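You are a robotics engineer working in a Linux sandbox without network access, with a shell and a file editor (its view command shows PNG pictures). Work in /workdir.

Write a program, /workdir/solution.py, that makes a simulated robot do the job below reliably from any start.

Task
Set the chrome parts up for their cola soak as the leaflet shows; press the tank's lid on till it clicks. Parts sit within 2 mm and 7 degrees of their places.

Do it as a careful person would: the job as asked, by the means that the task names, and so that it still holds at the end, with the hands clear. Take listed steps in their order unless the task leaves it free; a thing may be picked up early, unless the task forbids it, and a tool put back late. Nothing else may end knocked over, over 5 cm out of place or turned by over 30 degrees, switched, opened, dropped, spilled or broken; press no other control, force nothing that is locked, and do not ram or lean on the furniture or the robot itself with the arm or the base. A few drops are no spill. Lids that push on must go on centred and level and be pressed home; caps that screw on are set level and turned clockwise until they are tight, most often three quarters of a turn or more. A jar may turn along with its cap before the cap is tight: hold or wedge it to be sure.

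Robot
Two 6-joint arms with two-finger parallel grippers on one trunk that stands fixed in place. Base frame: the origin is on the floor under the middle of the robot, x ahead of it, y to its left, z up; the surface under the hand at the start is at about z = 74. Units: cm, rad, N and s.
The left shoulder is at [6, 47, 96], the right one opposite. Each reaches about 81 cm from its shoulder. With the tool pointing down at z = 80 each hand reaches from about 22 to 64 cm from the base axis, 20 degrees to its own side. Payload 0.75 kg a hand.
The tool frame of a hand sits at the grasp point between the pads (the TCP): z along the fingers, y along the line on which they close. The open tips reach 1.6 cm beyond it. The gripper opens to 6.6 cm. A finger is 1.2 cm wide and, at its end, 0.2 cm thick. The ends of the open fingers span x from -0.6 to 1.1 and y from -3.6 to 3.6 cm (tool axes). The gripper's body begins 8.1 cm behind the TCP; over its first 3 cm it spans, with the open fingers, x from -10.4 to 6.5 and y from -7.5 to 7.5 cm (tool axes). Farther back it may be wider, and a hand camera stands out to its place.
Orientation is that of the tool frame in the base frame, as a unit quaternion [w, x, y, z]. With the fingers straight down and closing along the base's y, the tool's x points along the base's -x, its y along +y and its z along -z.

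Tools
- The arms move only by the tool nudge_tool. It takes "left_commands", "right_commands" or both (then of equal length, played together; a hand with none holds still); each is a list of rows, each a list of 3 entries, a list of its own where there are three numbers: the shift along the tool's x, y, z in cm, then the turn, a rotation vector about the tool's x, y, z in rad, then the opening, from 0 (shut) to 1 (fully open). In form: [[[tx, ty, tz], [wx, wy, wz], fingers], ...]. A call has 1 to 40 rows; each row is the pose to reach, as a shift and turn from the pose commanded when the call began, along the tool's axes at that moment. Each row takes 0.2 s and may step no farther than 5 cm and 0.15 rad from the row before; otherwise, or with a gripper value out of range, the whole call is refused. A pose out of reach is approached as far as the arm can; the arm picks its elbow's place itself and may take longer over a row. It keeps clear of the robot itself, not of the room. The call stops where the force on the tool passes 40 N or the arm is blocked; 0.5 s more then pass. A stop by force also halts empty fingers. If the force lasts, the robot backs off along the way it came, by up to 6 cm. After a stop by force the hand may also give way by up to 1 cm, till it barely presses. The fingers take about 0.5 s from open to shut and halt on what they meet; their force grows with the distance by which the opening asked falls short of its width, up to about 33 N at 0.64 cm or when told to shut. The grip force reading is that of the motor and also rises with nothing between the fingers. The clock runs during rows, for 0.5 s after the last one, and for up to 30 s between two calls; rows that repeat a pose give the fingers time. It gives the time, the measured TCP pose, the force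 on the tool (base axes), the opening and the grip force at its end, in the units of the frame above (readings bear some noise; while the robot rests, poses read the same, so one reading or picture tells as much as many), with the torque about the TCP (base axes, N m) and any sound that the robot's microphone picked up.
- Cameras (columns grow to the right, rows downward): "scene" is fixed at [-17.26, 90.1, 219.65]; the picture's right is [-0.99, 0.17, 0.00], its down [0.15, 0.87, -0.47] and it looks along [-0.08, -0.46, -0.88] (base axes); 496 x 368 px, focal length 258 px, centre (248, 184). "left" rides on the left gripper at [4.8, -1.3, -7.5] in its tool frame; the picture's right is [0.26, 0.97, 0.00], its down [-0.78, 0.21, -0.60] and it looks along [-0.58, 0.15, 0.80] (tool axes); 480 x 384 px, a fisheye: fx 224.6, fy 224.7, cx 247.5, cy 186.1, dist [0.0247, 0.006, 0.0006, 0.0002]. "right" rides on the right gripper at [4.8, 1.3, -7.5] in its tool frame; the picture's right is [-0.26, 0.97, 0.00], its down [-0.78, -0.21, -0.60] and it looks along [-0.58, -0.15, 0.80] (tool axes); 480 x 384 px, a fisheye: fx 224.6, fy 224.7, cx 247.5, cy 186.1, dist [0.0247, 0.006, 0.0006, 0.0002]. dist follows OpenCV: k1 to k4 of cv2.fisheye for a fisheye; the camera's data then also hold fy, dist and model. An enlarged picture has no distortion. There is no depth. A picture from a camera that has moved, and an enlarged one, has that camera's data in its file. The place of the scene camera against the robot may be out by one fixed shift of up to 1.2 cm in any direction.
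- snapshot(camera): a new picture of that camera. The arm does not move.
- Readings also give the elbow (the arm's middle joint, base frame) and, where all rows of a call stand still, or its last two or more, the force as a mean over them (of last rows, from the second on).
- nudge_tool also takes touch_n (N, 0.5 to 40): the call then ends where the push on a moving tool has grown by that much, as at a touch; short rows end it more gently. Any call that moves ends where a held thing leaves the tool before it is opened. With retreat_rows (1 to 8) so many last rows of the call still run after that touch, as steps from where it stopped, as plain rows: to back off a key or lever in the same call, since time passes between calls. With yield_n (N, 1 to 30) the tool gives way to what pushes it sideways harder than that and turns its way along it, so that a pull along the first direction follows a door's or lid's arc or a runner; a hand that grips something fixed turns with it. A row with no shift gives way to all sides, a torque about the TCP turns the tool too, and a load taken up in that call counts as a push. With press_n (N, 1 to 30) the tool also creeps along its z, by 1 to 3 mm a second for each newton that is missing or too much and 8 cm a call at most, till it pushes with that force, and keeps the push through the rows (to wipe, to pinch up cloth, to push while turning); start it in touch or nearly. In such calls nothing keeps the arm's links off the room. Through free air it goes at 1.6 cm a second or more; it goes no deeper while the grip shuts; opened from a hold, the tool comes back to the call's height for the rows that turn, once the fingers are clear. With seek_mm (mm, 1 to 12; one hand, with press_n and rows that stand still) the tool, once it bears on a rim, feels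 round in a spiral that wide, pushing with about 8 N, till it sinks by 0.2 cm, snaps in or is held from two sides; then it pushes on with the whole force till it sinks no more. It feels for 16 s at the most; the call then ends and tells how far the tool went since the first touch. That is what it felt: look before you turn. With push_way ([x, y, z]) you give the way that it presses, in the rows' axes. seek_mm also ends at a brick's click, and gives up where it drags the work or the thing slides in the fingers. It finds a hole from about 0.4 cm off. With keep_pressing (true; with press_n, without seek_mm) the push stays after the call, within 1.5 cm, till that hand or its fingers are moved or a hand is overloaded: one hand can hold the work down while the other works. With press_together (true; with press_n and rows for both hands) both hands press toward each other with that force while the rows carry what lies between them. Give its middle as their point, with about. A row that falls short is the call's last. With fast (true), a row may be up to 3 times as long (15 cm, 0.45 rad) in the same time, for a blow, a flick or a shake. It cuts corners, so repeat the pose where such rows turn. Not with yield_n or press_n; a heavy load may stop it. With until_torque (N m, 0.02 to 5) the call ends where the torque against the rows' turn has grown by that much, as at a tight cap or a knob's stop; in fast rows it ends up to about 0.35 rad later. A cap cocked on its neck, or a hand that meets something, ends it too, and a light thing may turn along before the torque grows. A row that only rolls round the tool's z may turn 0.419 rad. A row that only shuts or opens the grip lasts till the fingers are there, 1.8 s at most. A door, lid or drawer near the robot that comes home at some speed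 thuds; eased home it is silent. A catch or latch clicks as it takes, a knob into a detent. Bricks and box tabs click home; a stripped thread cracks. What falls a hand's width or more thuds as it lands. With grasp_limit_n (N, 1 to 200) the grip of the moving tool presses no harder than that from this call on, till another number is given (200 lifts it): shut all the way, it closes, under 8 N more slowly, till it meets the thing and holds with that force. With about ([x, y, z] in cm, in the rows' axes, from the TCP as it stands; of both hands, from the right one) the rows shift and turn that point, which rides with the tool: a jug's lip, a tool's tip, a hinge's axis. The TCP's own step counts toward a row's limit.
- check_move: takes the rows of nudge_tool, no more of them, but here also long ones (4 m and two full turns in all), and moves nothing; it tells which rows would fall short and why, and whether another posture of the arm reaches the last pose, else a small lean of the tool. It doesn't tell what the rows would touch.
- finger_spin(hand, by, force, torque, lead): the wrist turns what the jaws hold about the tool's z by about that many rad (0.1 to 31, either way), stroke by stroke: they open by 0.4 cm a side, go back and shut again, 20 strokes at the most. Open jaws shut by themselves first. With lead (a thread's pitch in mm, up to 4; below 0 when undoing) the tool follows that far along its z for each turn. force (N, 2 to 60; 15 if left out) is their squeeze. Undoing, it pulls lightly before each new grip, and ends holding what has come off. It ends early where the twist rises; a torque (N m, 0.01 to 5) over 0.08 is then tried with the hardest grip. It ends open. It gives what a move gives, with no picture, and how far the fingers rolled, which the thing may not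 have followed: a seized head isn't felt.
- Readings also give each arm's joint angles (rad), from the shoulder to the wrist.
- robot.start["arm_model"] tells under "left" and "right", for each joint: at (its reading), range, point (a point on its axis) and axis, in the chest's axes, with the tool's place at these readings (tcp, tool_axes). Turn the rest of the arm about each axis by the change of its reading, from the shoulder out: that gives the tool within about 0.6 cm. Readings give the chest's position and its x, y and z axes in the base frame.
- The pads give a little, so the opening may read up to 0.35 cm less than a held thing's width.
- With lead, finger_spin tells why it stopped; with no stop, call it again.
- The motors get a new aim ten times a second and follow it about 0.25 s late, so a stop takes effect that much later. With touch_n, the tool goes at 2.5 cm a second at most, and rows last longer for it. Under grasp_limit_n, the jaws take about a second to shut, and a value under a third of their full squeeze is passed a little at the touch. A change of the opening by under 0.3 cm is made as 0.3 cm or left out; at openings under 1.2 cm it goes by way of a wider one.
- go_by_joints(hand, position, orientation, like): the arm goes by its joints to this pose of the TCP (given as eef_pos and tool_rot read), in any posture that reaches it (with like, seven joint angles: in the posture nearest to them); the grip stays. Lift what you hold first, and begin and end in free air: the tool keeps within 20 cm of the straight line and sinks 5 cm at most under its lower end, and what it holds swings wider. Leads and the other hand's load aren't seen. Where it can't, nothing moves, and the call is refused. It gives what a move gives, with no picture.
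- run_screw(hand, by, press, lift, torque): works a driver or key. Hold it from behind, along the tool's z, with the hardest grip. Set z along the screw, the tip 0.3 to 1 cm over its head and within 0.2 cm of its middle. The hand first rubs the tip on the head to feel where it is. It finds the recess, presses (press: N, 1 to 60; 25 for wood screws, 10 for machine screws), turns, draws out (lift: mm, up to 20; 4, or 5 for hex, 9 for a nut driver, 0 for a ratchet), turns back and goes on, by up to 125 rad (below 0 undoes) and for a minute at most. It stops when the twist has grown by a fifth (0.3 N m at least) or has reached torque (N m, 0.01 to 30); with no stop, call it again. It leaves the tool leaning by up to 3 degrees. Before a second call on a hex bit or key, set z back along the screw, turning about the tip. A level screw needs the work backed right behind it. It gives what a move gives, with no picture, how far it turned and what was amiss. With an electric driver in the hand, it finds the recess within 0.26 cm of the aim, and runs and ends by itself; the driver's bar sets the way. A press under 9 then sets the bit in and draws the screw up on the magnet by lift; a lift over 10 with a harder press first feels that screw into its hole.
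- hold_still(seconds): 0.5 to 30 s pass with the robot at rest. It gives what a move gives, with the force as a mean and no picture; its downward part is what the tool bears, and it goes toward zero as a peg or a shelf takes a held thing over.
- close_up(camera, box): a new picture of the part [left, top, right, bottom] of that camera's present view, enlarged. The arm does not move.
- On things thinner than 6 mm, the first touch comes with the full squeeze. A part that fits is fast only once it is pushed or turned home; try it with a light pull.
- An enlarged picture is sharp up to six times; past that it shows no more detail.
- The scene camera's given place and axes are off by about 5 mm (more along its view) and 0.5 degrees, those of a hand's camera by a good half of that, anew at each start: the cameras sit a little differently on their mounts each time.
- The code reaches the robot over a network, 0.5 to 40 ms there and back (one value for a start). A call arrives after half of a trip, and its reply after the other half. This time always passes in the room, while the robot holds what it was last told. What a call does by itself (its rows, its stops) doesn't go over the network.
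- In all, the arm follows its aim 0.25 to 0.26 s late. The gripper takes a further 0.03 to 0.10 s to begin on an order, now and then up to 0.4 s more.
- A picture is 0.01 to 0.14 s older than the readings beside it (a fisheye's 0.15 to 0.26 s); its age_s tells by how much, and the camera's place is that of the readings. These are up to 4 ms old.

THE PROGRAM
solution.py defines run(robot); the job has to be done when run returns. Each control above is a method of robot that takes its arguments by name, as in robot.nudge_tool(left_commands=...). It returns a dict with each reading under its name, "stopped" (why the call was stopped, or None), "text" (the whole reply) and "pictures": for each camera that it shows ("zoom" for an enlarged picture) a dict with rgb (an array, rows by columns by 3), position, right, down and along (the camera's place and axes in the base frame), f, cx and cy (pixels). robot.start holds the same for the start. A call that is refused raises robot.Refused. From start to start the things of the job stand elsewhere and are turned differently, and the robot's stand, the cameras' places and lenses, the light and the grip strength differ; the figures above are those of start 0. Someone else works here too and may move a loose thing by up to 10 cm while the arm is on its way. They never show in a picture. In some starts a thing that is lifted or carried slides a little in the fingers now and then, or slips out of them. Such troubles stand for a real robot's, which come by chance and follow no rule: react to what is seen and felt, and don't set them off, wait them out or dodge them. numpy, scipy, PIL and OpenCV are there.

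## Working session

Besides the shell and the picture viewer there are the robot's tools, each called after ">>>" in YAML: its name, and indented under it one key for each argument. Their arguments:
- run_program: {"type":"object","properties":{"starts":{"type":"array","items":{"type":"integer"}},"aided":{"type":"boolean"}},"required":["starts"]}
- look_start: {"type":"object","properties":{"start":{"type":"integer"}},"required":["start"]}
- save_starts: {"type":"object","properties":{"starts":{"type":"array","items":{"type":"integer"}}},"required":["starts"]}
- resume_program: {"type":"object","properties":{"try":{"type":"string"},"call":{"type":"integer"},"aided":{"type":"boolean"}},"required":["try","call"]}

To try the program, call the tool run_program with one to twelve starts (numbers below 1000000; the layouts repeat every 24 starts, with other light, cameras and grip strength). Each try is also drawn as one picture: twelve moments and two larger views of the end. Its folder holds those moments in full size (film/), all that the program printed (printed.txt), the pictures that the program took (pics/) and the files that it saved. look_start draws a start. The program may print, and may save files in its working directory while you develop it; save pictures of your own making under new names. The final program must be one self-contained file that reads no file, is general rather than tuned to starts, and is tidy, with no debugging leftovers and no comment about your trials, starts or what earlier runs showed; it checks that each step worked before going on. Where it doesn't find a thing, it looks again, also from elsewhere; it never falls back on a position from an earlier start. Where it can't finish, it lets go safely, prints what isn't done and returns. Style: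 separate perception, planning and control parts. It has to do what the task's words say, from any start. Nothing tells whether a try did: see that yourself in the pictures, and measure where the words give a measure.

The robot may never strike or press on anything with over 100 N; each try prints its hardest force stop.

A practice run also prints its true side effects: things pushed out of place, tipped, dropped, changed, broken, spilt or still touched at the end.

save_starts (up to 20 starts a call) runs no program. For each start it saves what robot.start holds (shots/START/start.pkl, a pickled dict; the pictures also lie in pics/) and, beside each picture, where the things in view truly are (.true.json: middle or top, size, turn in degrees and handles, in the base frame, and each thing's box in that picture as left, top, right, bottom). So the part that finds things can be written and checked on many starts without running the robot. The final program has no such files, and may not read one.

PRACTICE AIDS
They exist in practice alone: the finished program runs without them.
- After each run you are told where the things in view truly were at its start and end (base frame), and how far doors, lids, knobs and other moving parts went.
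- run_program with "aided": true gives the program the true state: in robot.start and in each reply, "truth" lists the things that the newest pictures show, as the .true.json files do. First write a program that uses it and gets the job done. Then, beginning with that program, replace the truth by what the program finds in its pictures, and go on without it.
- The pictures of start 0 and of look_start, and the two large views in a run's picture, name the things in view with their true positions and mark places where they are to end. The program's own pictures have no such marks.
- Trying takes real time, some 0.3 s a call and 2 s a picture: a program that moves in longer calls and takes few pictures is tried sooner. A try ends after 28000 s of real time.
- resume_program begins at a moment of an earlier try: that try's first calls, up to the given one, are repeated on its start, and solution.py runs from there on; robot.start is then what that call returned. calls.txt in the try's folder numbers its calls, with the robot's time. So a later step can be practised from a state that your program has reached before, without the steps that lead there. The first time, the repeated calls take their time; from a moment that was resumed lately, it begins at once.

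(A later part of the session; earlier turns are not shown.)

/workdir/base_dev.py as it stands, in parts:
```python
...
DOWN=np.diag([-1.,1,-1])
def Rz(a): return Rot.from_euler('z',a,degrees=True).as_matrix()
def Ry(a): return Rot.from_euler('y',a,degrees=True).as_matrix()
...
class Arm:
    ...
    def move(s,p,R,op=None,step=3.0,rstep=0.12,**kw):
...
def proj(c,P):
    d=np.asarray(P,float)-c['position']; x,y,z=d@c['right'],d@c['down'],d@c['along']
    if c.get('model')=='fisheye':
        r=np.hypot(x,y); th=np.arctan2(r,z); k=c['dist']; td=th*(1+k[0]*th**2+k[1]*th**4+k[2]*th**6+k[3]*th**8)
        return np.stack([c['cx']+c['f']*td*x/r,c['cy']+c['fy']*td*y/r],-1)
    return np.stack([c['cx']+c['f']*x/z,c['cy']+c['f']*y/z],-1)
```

>>> run_program:
  starts: [0]

```text
start 0: the program ran to its end; ended at 4 s after 8 calls; force stops 0; side effects: none; picture: runs/003_start0/film.png
truly, at the start (base frame, cm): yellow soak rack middle [60.8, 24.9, 76.9], turned 136.0 degrees; large chrome rim middle [41.1, 30.7, 75.5], turned -96.0 degrees; large chrome rim middle [39.3, 19.1, 75.5], turned -61.0 degrees; large chrome grille middle [39.2, 25.6, 76.1], turned 170.0 degrees; long chrome bumper middle [35.8, -6.2, 75.7], turned -53.0 degrees; small red funnel middle [45.9, -10.6, 77.1], turned 8.0 degrees; blue tank lid middle [59.8, -22.5, 76.0], turned -90.0 degrees; glass soak tank middle [57.8, 1.0, 77.7], turned -90.0 degrees; wooden funnel stand middle [45.3, -20.5, 75.6], turned -90.0 degrees; green project board middle [64.8, 1.0, 74.3], turned -90.0 degrees; shipping label middle [45.5, -43.0, 81.5], turned -90.0 degrees; label feeder middle [48.1, -43.0, 77.7], turned -90.0 degrees; teal club t-shirt middle [50.4, 54.1, 78.1], its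 own corners (two of the hem, then the upper outer ends) [[36.9, 58.5, 74.2], [50.5, 55.9, 74.1], [41.9, 46.5, 74.3], [43.5, 62.0, 74.1]], the middle of its top edge [64.4, 53.2, 74.9], 13% lying open
truly, at the end (base frame, cm): yellow soak rack middle [60.8, 24.9, 76.9], turned 136.0 degrees; large chrome rim middle [41.1, 30.7, 75.5], turned -96.0 degrees; large chrome rim middle [39.3, 19.1, 75.5], turned -61.0 degrees; large chrome grille middle [39.2, 25.6, 76.1], turned 170.0 degrees; long chrome bumper middle [35.8, -6.2, 75.7], turned -53.0 degrees; small red funnel middle [45.9, -10.6, 77.1], turned 8.0 degrees; blue tank lid middle [59.8, -22.5, 76.0], turned -90.0 degrees; glass soak tank middle [57.8, 1.0, 77.7], turned -90.0 degrees; shipping label middle [45.5, -43.0, 81.5], turned -90.0 degrees; green project board middle [64.8, 1.0, 74.3], turned -90.0 degrees; label feeder middle [48.1, -43.0, 77.7], turned -90.0 degrees; chrome soak leaflet middle [80.9, 1.0, 87.9], turned -90.0 degrees; wooden funnel stand middle [45.3, -20.5, 75.6], turned -90.0 degrees; brown carton left wall middle [28.0, -59.0, 74.8], turned to 2.0 degrees (shut 90.0, open 0.0); brown carton left top flap middle [36.5, -59.0, 74.8], turned to 0.0 degrees (shut 90.0, open 0.0); blue rim set box middle [48.0, -57.5, 75.5], turned -90.0 degrees
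truly, parts that move: brown carton left wall turns from 90 (shut) to 0 (open) degrees: 2 at the start, 2 to 2 on the way, 2 at the end; brown carton left top flap turns from 90 (shut) to 0 (open) degrees: 0 at the start, 0 to 0 on the way, 0 at the end; brown carton left bottom flap turns from 90 (shut) to 0 (open) degrees: 0 at the start, 0 to 0 on the way, 0 at the end
right -> [ 32 -35 105] got [ 32.02 -34.95 104.9 ] dR [ 0.34  0.46 -0.34] None [] F [3.7, 1.2, 1.1] t 2.1
left -> [ 58   3 100] got [51.26  7.47 98.9 ] dR [-0.49  9.39  3.35] None [] F [-3.3, 2.8, -0.8] t 3.9
t: 3.9
left_eef_pos: [51.26, 7.47, 98.9]
left_tool_rot: [0.135, 0.057, 0.989, 0.014]
left_force: [-3.3, 2.8, -0.8]
left_moment: [-0.1, -0.08, -0.03]
left_opening: 6.6
left_grasp_force: 0.1
left_joint angles: [0.784, 0.955, 0.0, 0.29, -0.202, 1.71, 0.623]
left_elbow: [25.79, 27.3, 108.49]
left hand out of reach, approached as far as the arm can: row 6 (row 6: the arm is stretched; short by 2.3 cm and 0.052 rad)
right_eef_pos: [31.99, -34.98, 104.88]
right_tool_rot: [-0.004, 0.003, 1.0, 0.003]
right_force: [2.4, 1.7, 1.0]
right_moment: [-0.01, 0.14, -0.02]
right_opening: 6.6
right_grasp_force: 0.0
right_joint angles: [0.428, -0.236, 0.0, 1.864, 0.009, 1.518, 0.431]
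right_elbow: [4.9, -47.51, 126.61]
left joints allow a turn about the tool's z of: [3.665, -2.443]
chest position: [-0.01, -0.01, 96.0]
chest axes: [[1.0, 0.0, 0.0], [0.0, 1.0, 0.0], [0.0, 0.0, 1.0]]
```

```bash
cd /workdir; cat > mont.py <<'EOF'
import sys
from PIL import Image, ImageDraw
def mont(files,out,cols=3,scale=1.0,rot=0,label=True):
    ims=[Image.open(f).convert('RGB') for f in files]
    if rot: ims=[i.rotate(rot,expand=True) for i in ims]
    if scale!=1: ims=[i.resize((int(i.width*scale),int(i.height*scale)),Image.LANCZOS) for i in ims]
    w=max(i.width for i in ims);h=max(i.height for i in ims)
    W=Image.new('RGB',(w*min(cols,len(ims)),h*((len(ims)+cols-1)//cols)))
    for k,i in enumerate(ims):
        if label: ImageDraw.Draw(i).text((2,2),files[k].split('/')[-1][:-4],fill=(255,255,0))
        W.paste(i,(k%cols*w,k//cols*h))
    W.save(out)
if __name__=='__main__':
    mont(sys.argv[4:],'v/a.png',int(sys.argv[1]),float(sys.argv[2]),int(sys.argv[3]))
EOF
ls runs/003_start0/pics/; python3 mont.py 3 1 180 runs/003_start0/pics/00[3-8]*.png
```

```text
000_left.json
000_left.png
000_right.json
000_right.png
000_scene.json
000_scene.png
003_left.json
003_left.png
004_zoom.json
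004_zoom.png
005_zoom.json
005_zoom.png
006_zoom.json
006_zoom.png
007_zoom.json
007_zoom.png
008_scene.json
008_scene.png
```

View /workdir/v/a.png

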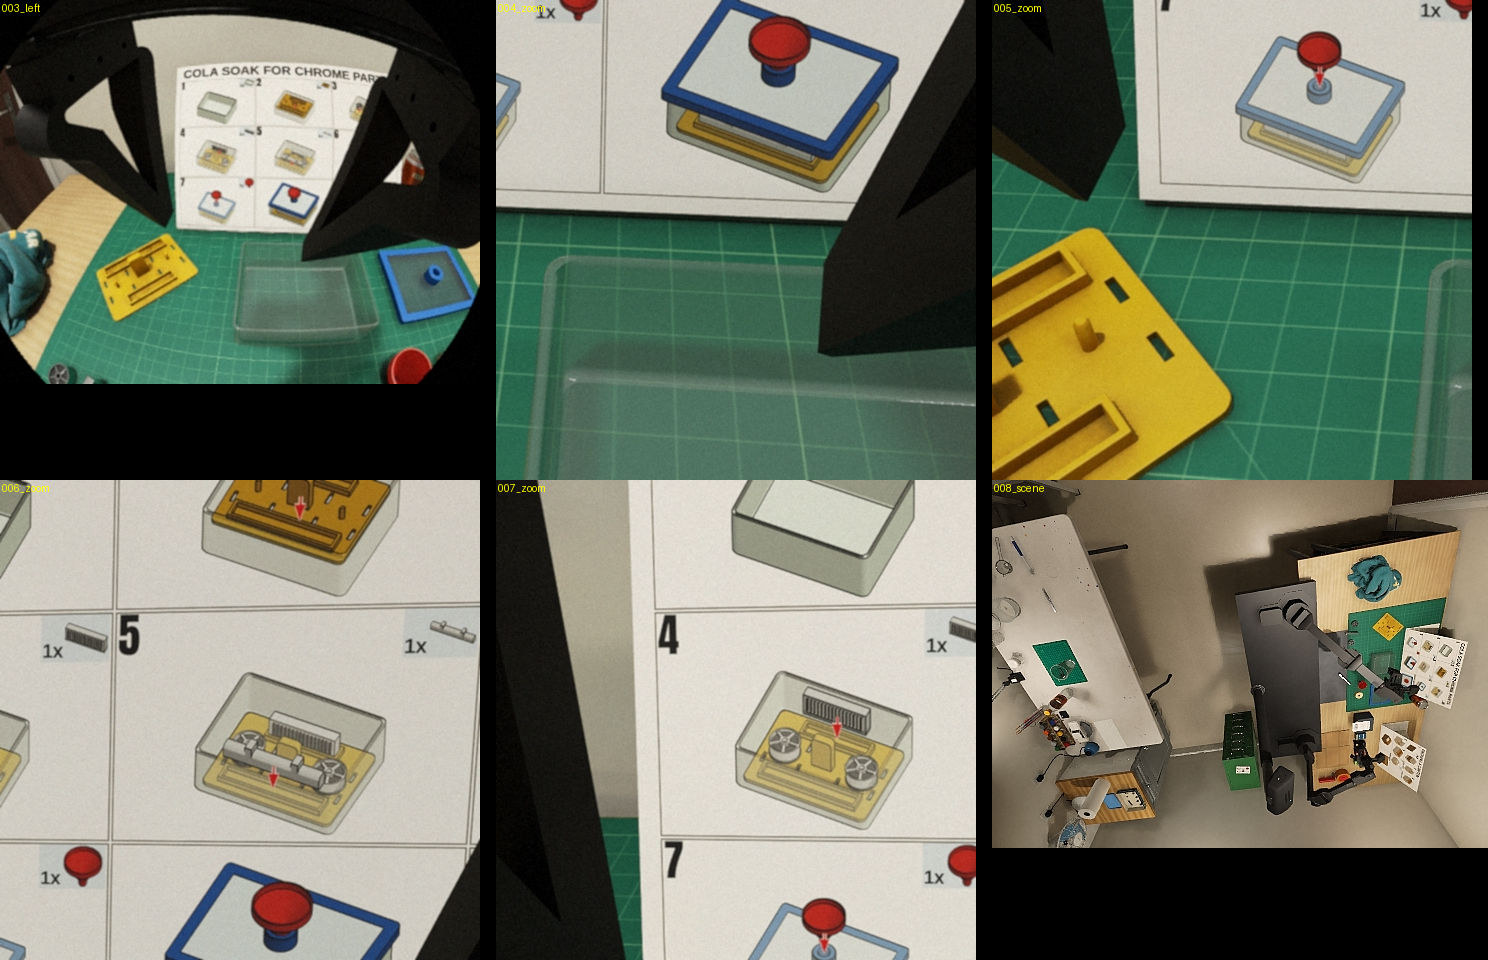

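```bash
cd /workdir; cat >> base_dev.py <<'EOF'
def tool(az,tilt,roll=0):
    "tool leaning outward by tilt toward azimuth az; roll 0: camera on the near (under) side"
    return Rz(az)@Ry(-tilt)@DOWN@Rz(roll)
SH={'left':np.array([6,47,96.]),'right':np.array([6,-47,96.])}
def reach(side,p,R): return np.linalg.norm(np.array(p)-20*R[:,2]-SH[side])
def zoom(robot,cam,P,half):
    c=robot.snapshot(camera=cam)['pictures'][cam]
    for Q in np.atleast_2d(P):
        u,v=proj(c,Q); u=np.clip(u,half,480-half); v=np.clip(v,half,384-half)
        robot.close_up(camera=cam,box=[int(u-half),int(v-half),int(u+half),int(v+half)])
def T(r,name): return [t for t in r['truth'] if t['name'].endswith(name)]
EOF
cat base_dev.py > solution.py; cat >> solution.py <<'EOF'
def run(robot):
    L=Arm(robot,'left'); Rr=Arm(robot,'right'); s=robot.start
    Rr.move([32,-35,105],DOWN)
    R=tool(-10,65); print(reach('left',[64,6,99],R))
    r=L.move([64,6,99],R)
    print(r['text'])
    zoom(robot,'left',[[83,1,94],[83,-10,94],[81,12,87],[81,1,87],[81,-10,87],[79,-10,80]],45)
    R=tool(-20,20)
    L.move([55,23,92],R)
    L.move([58,25,86],R)
    zoom(robot,'left',T(s,'rack')[0]['centre'],130)
    L.move([41,24,90],DOWN)
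    L.move([41,24,83],DOWN)
    zoom(robot,'left',[t['centre'] for t in T(s,'rim')+T(s,'grille')],60)
    L.move([38,24,95],DOWN)
    Rr.move([38,-10,95],tool(30,0))
    Rr.move([38,-10,86],tool(30,0))
    zoom(robot,'right',[t['centre'] for t in T(s,'bumper')+T(s,'funnel')+T(s,'stand')],80)
    Rr.move([55,-24,88],tool(20,20))
    zoom(robot,'right',[t['centre'] for t in T(s,'lid')],130)
EOF
```

```text
(no output)
```

>>> run_program:
  starts: [0]
  aided: true

```text
start 0: the program ran to its end; ended at 18 s after 29 calls; force stops 0; side effects: none; picture: runs/004_start0/film.png
truly, at the start (base frame, cm): yellow soak rack middle [60.8, 24.9, 76.9], turned 136.0 degrees; large chrome rim middle [41.1, 30.7, 75.5], turned -96.0 degrees; large chrome rim middle [39.3, 19.1, 75.5], turned -61.0 degrees; large chrome grille middle [39.2, 25.6, 76.1], turned 170.0 degrees; long chrome bumper middle [35.8, -6.2, 75.7], turned -53.0 degrees; small red funnel middle [45.9, -10.6, 77.1], turned 8.0 degrees; blue tank lid middle [59.8, -22.5, 76.0], turned -90.0 degrees; glass soak tank middle [57.8, 1.0, 77.7], turned -90.0 degrees; wooden funnel stand middle [45.3, -20.5, 75.6], turned -90.0 degrees; green project board middle [64.8, 1.0, 74.3], turned -90.0 degrees; shipping label middle [45.5, -43.0, 81.5], turned -90.0 degrees; label feeder middle [48.1, -43.0, 77.7], turned -90.0 degrees; teal club t-shirt middle [50.4, 54.1, 78.1], its own corners (two of the hem, then the upper outer ends) [[36.9, 58.5, 74.2], [50.5, 55.9, 74.1], [41.9, 46.5, 74.3], [43.5, 62.0, 74.1]], the middle of its top edge [64.4, 53.2, 74.9], 13% lying open
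truly, at the end (base frame, cm): yellow soak rack middle [60.8, 24.9, 76.9], turned 136.0 degrees; large chrome rim middle [41.1, 30.7, 75.5], turned -96.0 degrees; large chrome rim middle [39.3, 19.1, 75.5], turned -61.0 degrees; large chrome grille middle [39.2, 25.6, 76.1], turned 170.0 degrees; long chrome bumper middle [35.8, -6.2, 75.7], turned -53.0 degrees; small red funnel middle [45.9, -10.6, 77.1], turned 8.0 degrees; blue tank lid middle [59.8, -22.5, 76.0], turned -90.0 degrees; wooden funnel stand middle [45.3, -20.5, 75.6], turned -90.0 degrees; shipping label middle [45.5, -43.0, 81.5], turned -90.0 degrees; label feeder middle [48.1, -43.0, 77.7], turned -90.0 degrees; glass soak tank middle [57.8, 1.0, 77.7], turned -90.0 degrees; cola can middle [81.8, -28.0, 80.7], turned -90.0 degrees; green project board middle [64.8, 1.0, 74.3], turned -90.0 degrees; blue rim set box middle [48.0, -57.5, 75.5], turned -90.0 degrees; teal club t-shirt middle [50.4, 54.1, 78.1], its own corners (two of the hem, then the upper outer ends) [[36.9, 58.5, 74.2], [50.5, 55.9, 74.1], [41.9, 46.5, 74.3], [43.5, 62.0, 74.1]], the middle of its top edge [64.4, 53.2, 74.9], 13% lying open; chrome soak leaflet middle [80.9, 1.0, 87.9], turned -90.0 degrees
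truly, parts that move: brown carton left wall turns from 90 (shut) to 0 (open) degrees: 2 at the start, 2 to 2 on the way, 2 at the end; brown carton left top flap turns from 90 (shut) to 0 (open) degrees: 0 at the start, 0 to 0 on the way, 0 at the end; brown carton left bottom flap turns from 90 (shut) to 0 (open) degrees: 0 at the start, 0 to 0 on the way, 0 at the end
right -> [ 32 -35 105] got [ 32.03 -34.97 104.84] dR [ 0.23  0.46 -0.23] None [] F [3.8, 1.3, 1.0] t 2.1
56.355326285228294
left -> [64  6 99] got [63.79  6.19 98.91] dR [-0.09  0.91  0.24] None [] F [-4.9, 4.2, 0.2] t 4.7
t: 4.7
left_eef_pos: [63.79, 6.19, 98.91]
left_tool_rot: [0.529, 0.071, 0.845, -0.047]
left_force: [-4.9, 4.2, 0.2]
left_moment: [0.02, 0.02, 0.08]
left_opening: 6.6
left_grasp_force: 0.1
left_joint angles: [0.754, 0.789, 0.0, 0.958, -1.028, 0.614, 1.218]
left_elbow: [24.59, 29.5, 112.89]
right_eef_pos: [31.97, -35.0, 104.81]
right_tool_rot: [-0.004, 0.002, 1.0, 0.002]
right_force: [3.1, 2.3, 1.1]
right_moment: [0.0, 0.1, -0.02]
right_opening: 6.6
right_grasp_force: 0.1
right_joint angles: [0.428, -0.236, 0.0, 1.866, 0.007, 1.518, 0.429]
right_elbow: [4.91, -47.51, 126.59]
left joints allow a turn about the tool's z of: [4.189, -1.745]
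chest position: [-0.01, -0.01, 96.0]
chest axes: [[1.0, 0.0, 0.0], [0.0, 1.0, 0.0], [0.0, 0.0, 1.0]]
left -> [55 23 92] got [55.6  22.88 91.11] dR [ 0.22 -0.03  0.16] None [] F [5.9, -2.8, -1.3] t 6.8
left -> [58 25 86] got [57.77 24.98 87.18] dR [-0.2  -0.69 -0.14] None [] F [-2.4, 0.8, 0.6] t 7.9
left -> [41 24 90] got [41.45 24.02 89.24] dR [ 0.23 -0.23 -0.46] None [] F [3.9, -2.8, -1.0] t 9.6
left -> [41 24 83] got [40.98 23.82 84.  ] dR [-0.57 -0.57  0.  ] None [] F [0.3, -0.3, 2.0] t 10.8
left -> [38 24 95] got [37.66 24.4  93.7 ] dR [0.8  1.38 0.11] None [] F [0.1, -0.3, -2.8] t 12.2
right -> [ 38 -10  95] got [ 37.82 -10.2   95.24] dR [-0.24 -0.42 -0.2 ] None [] F [-3.6, -4.7, -1.4] t 14.7
right -> [ 38 -10  86] got [38.38 -9.62 86.59] dR [ 0.12 -0.44  0.38] None [] F [0.3, 1.5, 1.5] t 16.0
right -> [ 55 -24  88] got [ 54.21 -24.51  86.33] dR [-0.51  1.81 -0.38] None [] F [0.2, 0.9, -1.1] t 18.2
```

```bash
cd /workdir; ls runs/004_start0/pics/*.png | xargs -n1 basename | tr '\n' ' '; python3 mont.py 3 1 180 runs/004_start0/pics/00[4-9]*.png; cp v/a.png v/b.png;  python3 mont.py 4 0.9 180 runs/004_start0/pics/0[1-2]*.png
```

```text
000_left.png 000_right.png 000_scene.png 003_left.png 004_zoom.png 005_zoom.png 006_zoom.png 007_zoom.png 008_zoom.png 009_zoom.png 013_left.png 014_zoom.png 017_left.png 018_zoom.png 019_zoom.png 020_zoom.png 025_right.png 026_zoom.png 027_zoom.png 028_zoom.png 031_right.png 032_zoom.png 
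```

View /workdir/v/b.png

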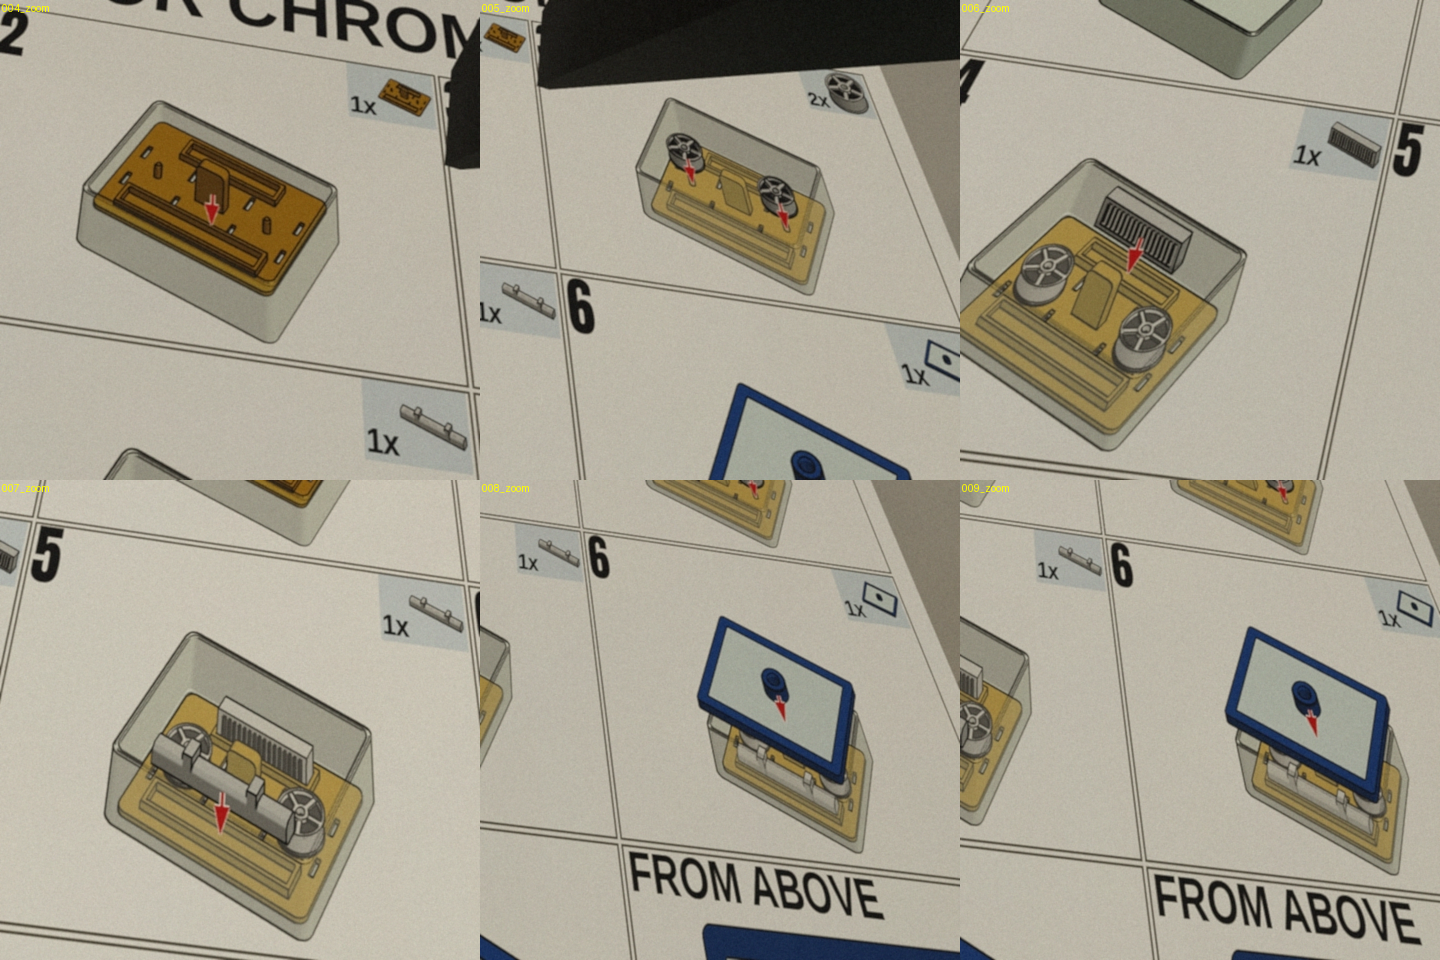

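View /workdir/v/a.png

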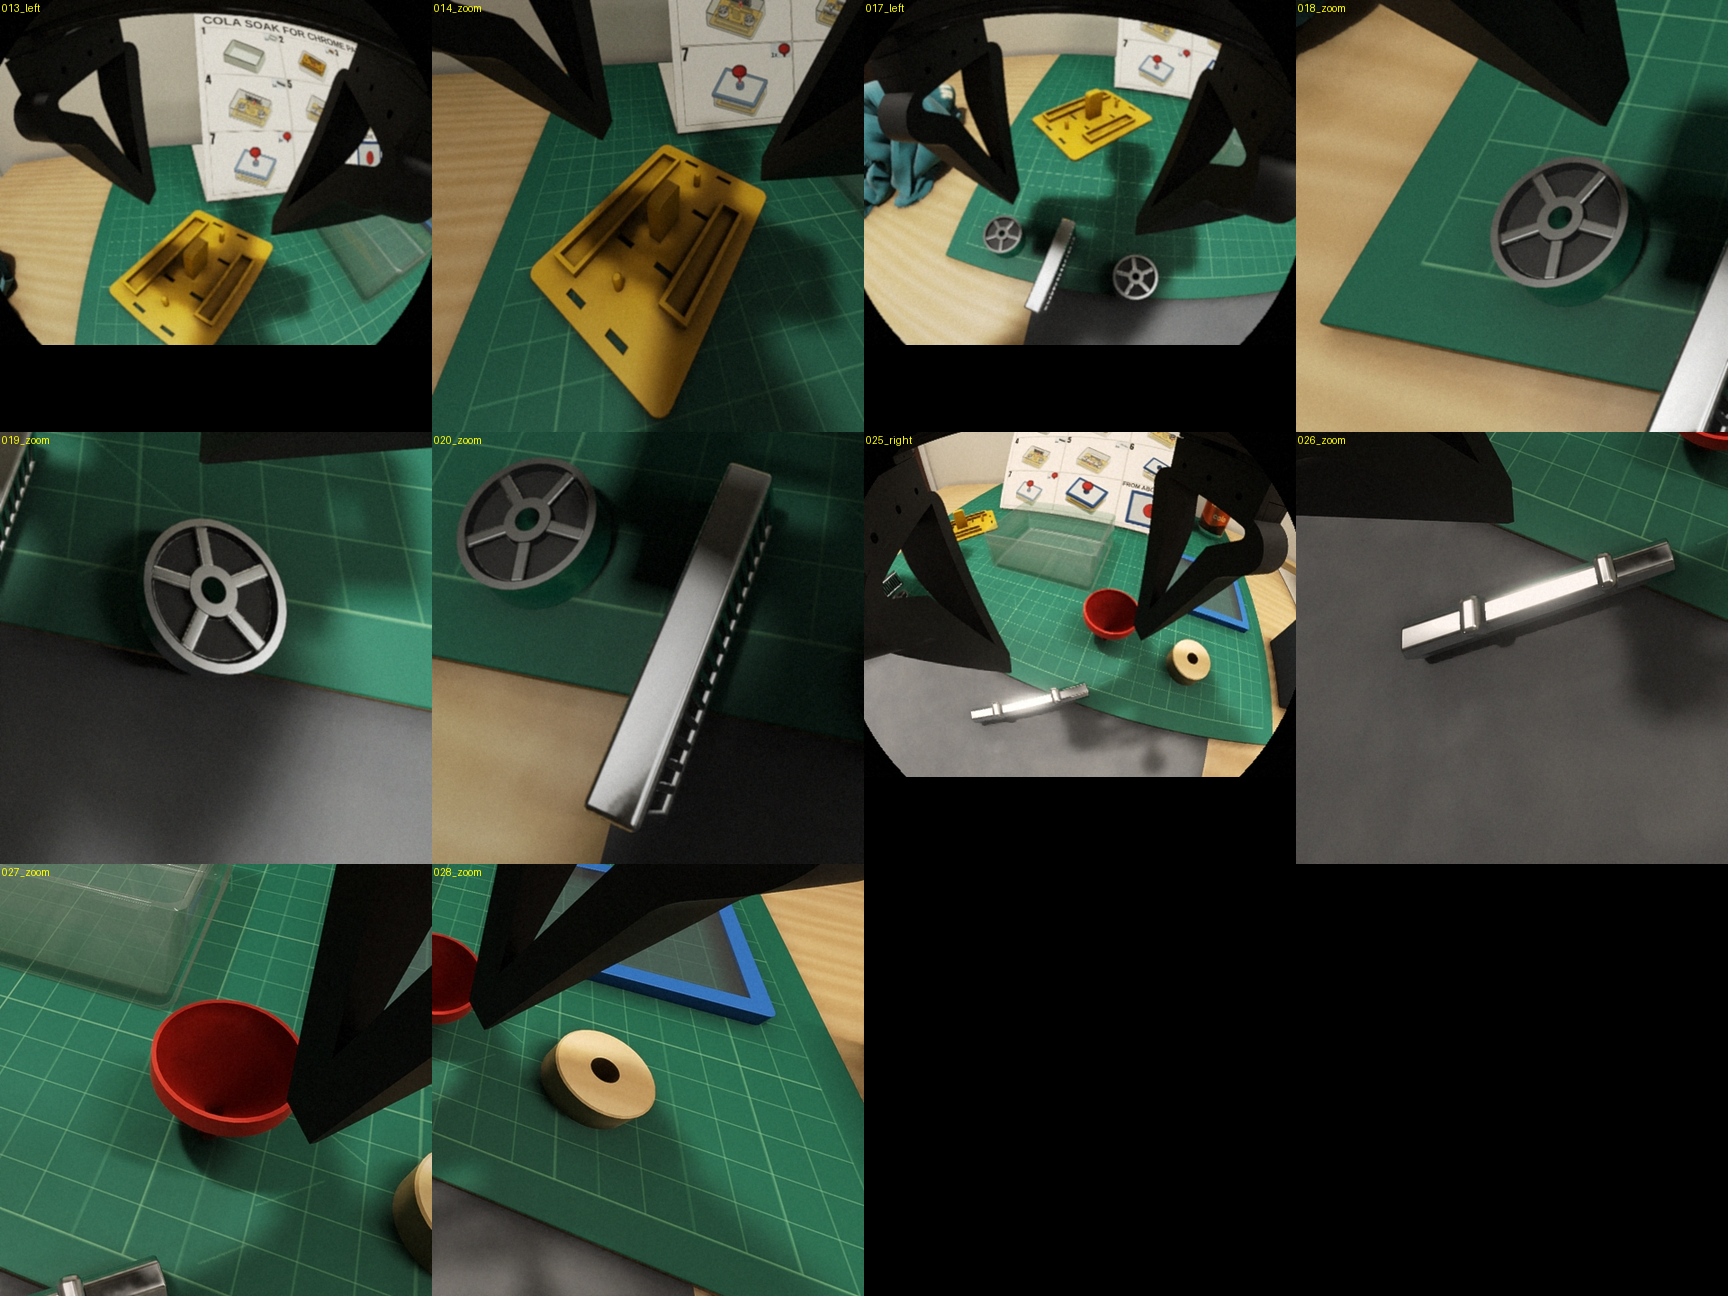

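```bash
cd /workdir; cat base_dev.py > solution.py; cat >> solution.py <<'EOF'
def run(robot):
    L=Arm(robot,'left'); Rr=Arm(robot,'right'); s=robot.start
    Rr.move([32,-35,105],DOWN)
    R=tool(-70,25)
    L.move([50,12,92],R)
    R=tool(-45,30)
    L.move([54,5,88],R,op=0.0)
    zoom(robot,'left',T(s,'tank')[0]['centre'],130)
    L.move([54,5,80],R,step=1)
    L.move([54,5,79],R,step=1)
    zoom(robot,'left',T(s,'tank')[0]['centre'],130)
    r=L.move([48,5,79],R,step=0.5,touch_n=12)
    print(r['text'])
    zoom(robot,'left',T(s,'tank')[0]['centre'],130)
    L.move(L.p+[1,0,10],R)
    r=robot.snapshot(camera='scene'); print(T(r,'tank'))
EOF
```

```text
(no output)
```

>>> run_program:
  starts: [0]
  aided: true

```text
start 0: the program ran to its end; ended at 14 s after 14 calls; force stops 0; side effects: none; picture: runs/005_start0/film.png
truly, at the start (base frame, cm): yellow soak rack middle [60.8, 24.9, 76.9], turned 136.0 degrees; large chrome rim middle [41.1, 30.7, 75.5], turned -96.0 degrees; large chrome rim middle [39.3, 19.1, 75.5], turned -61.0 degrees; large chrome grille middle [39.2, 25.6, 76.1], turned 170.0 degrees; long chrome bumper middle [35.8, -6.2, 75.7], turned -53.0 degrees; small red funnel middle [45.9, -10.6, 77.1], turned 8.0 degrees; blue tank lid middle [59.8, -22.5, 76.0], turned -90.0 degrees; glass soak tank middle [57.8, 1.0, 77.7], turned -90.0 degrees; wooden funnel stand middle [45.3, -20.5, 75.6], turned -90.0 degrees; green project board middle [64.8, 1.0, 74.3], turned -90.0 degrees; shipping label middle [45.5, -43.0, 81.5], turned -90.0 degrees; label feeder middle [48.1, -43.0, 77.7], turned -90.0 degrees; teal club t-shirt middle [50.4, 54.1, 78.1], its own corners (two of the hem, then the upper outer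 ends) [[36.9, 58.5, 74.2], [50.5, 55.9, 74.1], [41.9, 46.5, 74.3], [43.5, 62.0, 74.1]], the middle of its top edge [64.4, 53.2, 74.9], 13% lying open
truly, at the end (base frame, cm): yellow soak rack middle [60.8, 24.9, 76.9], turned 136.0 degrees; large chrome rim middle [41.1, 30.7, 75.5], turned -96.0 degrees; large chrome rim middle [39.3, 19.1, 75.5], turned -61.0 degrees; large chrome grille middle [39.2, 25.6, 76.1], turned 170.0 degrees; long chrome bumper middle [35.8, -6.2, 75.7], turned -53.0 degrees; small red funnel middle [45.9, -10.6, 77.1], turned 8.0 degrees; blue tank lid middle [59.8, -22.5, 76.0], turned -90.0 degrees; glass soak tank middle [56.5, 1.6, 77.7], turned -85.0 degrees; green project board middle [64.8, 1.0, 74.3], turned -90.0 degrees; shipping label middle [45.5, -43.0, 81.5], turned -90.0 degrees; wooden funnel stand middle [45.3, -20.5, 75.6], turned -90.0 degrees; chrome soak leaflet middle [80.9, 1.0, 87.9], turned -90.0 degrees; label feeder middle [48.1, -43.0, 77.7], turned -90.0 degrees; brown carton left wall middle [28.0, -59.0, 74.8], turned to 2.0 degrees (shut 90.0, open 0.0); brown carton left top flap middle [36.5, -59.0, 74.8], turned to 0.0 degrees (shut 90.0, open 0.0); blue rim set box middle [48.0, -57.5, 75.5], turned -90.0 degrees
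truly, parts that move: brown carton left wall turns from 90 (shut) to 0 (open) degrees: 2 at the start, 2 to 2 on the way, 2 at the end; brown carton left top flap turns from 90 (shut) to 0 (open) degrees: 0 at the start, 0 to 0 on the way, 0 at the end; brown carton left bottom flap turns from 90 (shut) to 0 (open) degrees: 0 at the start, 0 to 0 on the way, 0 at the end
right -> [ 32 -35 105] got [ 31.96 -34.99 104.89] dR [ 0.23  0.46 -0.23] None [] F [3.7, 1.2, 1.1] t 2.1
left -> [50 12 92] got [49.66 12.16 92.09] dR [ 0.43  0.16 -0.08] None [] F [-4.5, 2.4, -0.1] t 4.8
left -> [54  5 88] got [53.96  5.04 87.95] dR [-0.53  0.34 -0.33] None [] F [-4.1, 4.0, 0.0] t 6.2
left -> [54  5 80] got [54.81  4.79 80.82] dR [-0.36 -0.96  0.34] None [] F [1.2, -0.5, 1.2] t 8.3
left -> [54  5 79] got [54.96  4.81 80.5 ] dR [-1.5  -1.45  0.98] None [] F [5.8, -1.1, 13.8] t 9.4
left -> [48  5 79] got [50.57  4.95 79.1 ] dR [-0.6  -0.59  0.38] stopped in row 12 (left hand): the force on the tool changed by as much as was asked; the commanded pose now lies on the row's line, as far along as the tool got [] F [-1.4, 1.2, 2.7] t 12.4
t: 12.4
left_eef_pos: [50.57, 4.95, 79.1]
left_tool_rot: [0.246, 0.366, 0.892, -0.101]
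left_force: [-1.4, 1.2, 2.7]
left_moment: [-0.09, -0.02, -0.02]
left_opening: 0.0
left_grasp_force: 25.6
left_joint angles: [0.752, 0.808, 0.0, 1.33, 0.03, 0.466, -0.049]
left_elbow: [24.91, 29.4, 112.39]
right_eef_pos: [31.88, -35.04, 104.8]
right_tool_rot: [-0.004, 0.002, 1.0, 0.002]
right_force: [-0.6, 0.1, -1.1]
right_moment: [0.0, -0.1, 0.02]
right_opening: 6.6
right_grasp_force: 0.0
right_joint angles: [0.428, -0.239, 0.0, 1.869, 0.007, 1.518, 0.429]
right_elbow: [4.8, -47.51, 126.61]
left joints allow a turn about the tool's z of: [2.967, -3.142]
chest position: [-0.01, -0.01, 96.0]
chest axes: [[1.0, 0.0, 0.0], [0.0, 1.0, 0.0], [0.0, 0.0, 1.0]]
stopped in row 12 (left hand): the force on the tool changed by as much as was asked; the commanded pose now lies on the row's line, as far along as the tool got
left -> [51.57  4.95 89.1 ] got [51.03  4.99 87.21] dR [ 1.58  1.36 -0.43] None [] F [1.1, -0.3, -1.8] t 13.8
[{'name': 'glass soak tank', 'centre': [56.5, 1.6, 77.7], 'size': [16.4, 12.4, 6.2], 'yaw': -85.0, 'tilt': 0, 'foot_top_z': [74.6, 80.8]}]
```

```bash
cd /workdir; python3 mont.py 3 1 180 runs/005_start0/pics/0*[1-9]_left.png runs/005_start0/pics/*zoom.png
```

```text
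(no output)
```

View /workdir/v/a.png

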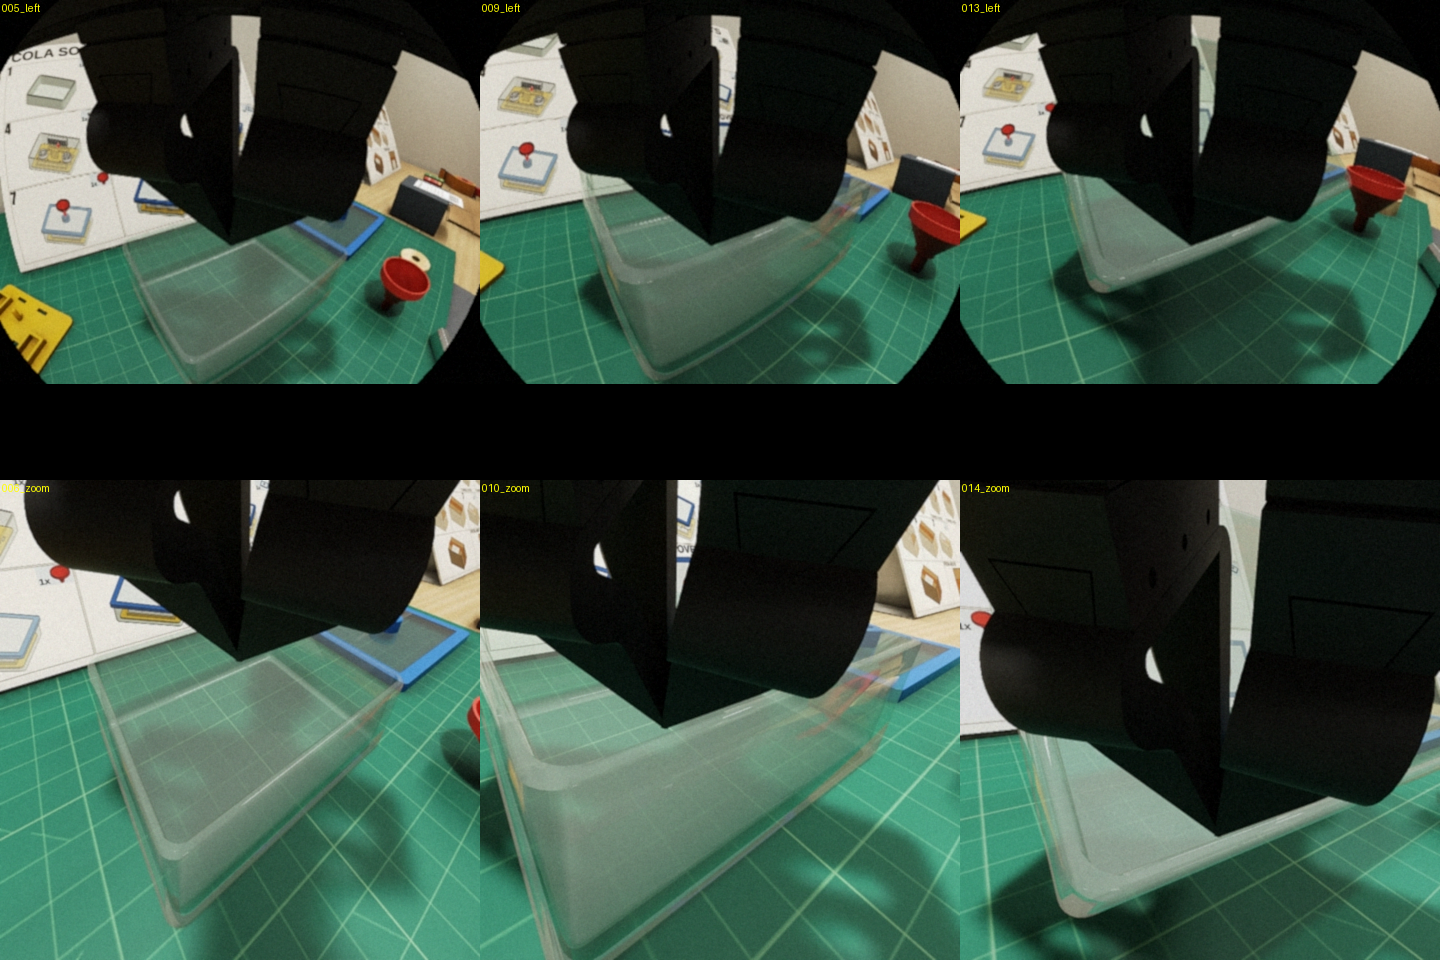

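View /workdir/runs/005_start0/film.png

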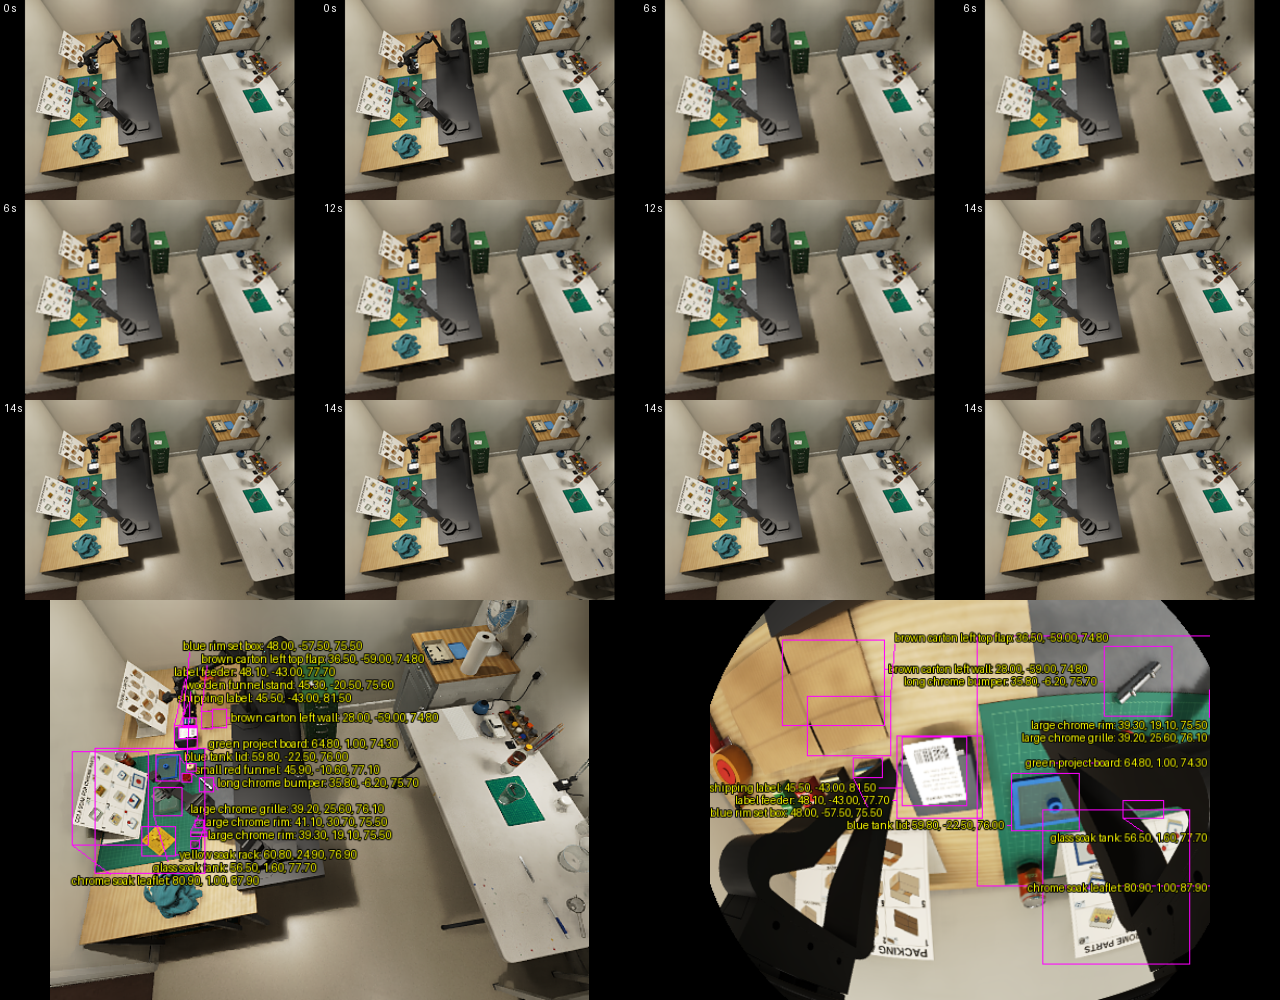

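>>> save_starts:
  starts: [12,13,14,15,16,17,18,19,20,21,22,23]

```text
shots/12: start.pkl, pics/000_scene.true.json, pics/000_right.true.json, pics/000_left.true.json
shots/13: start.pkl, pics/000_scene.true.json, pics/000_right.true.json, pics/000_left.true.json
shots/14: start.pkl, pics/000_scene.true.json, pics/000_right.true.json, pics/000_left.true.json
shots/15: start.pkl, pics/000_scene.true.json, pics/000_right.true.json, pics/000_left.true.json
shots/16: start.pkl, pics/000_scene.true.json, pics/000_right.true.json, pics/000_left.true.json
shots/17: start.pkl, pics/000_scene.true.json, pics/000_right.true.json, pics/000_left.true.json
shots/18: start.pkl, pics/000_scene.true.json, pics/000_right.true.json, pics/000_left.true.json
shots/19: start.pkl, pics/000_scene.true.json, pics/000_right.true.json, pics/000_left.true.json
shots/20: start.pkl, pics/000_scene.true.json, pics/000_right.true.json, pics/000_left.true.json
shots/21: start.pkl, pics/000_scene.true.json, pics/000_right.true.json, pics/000_left.true.json
shots/22: start.pkl, pics/000_scene.true.json, pics/000_right.true.json, pics/000_left.true.json
shots/23: start.pkl, pics/000_scene.true.json, pics/000_right.true.json, pics/000_left.true.json
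```

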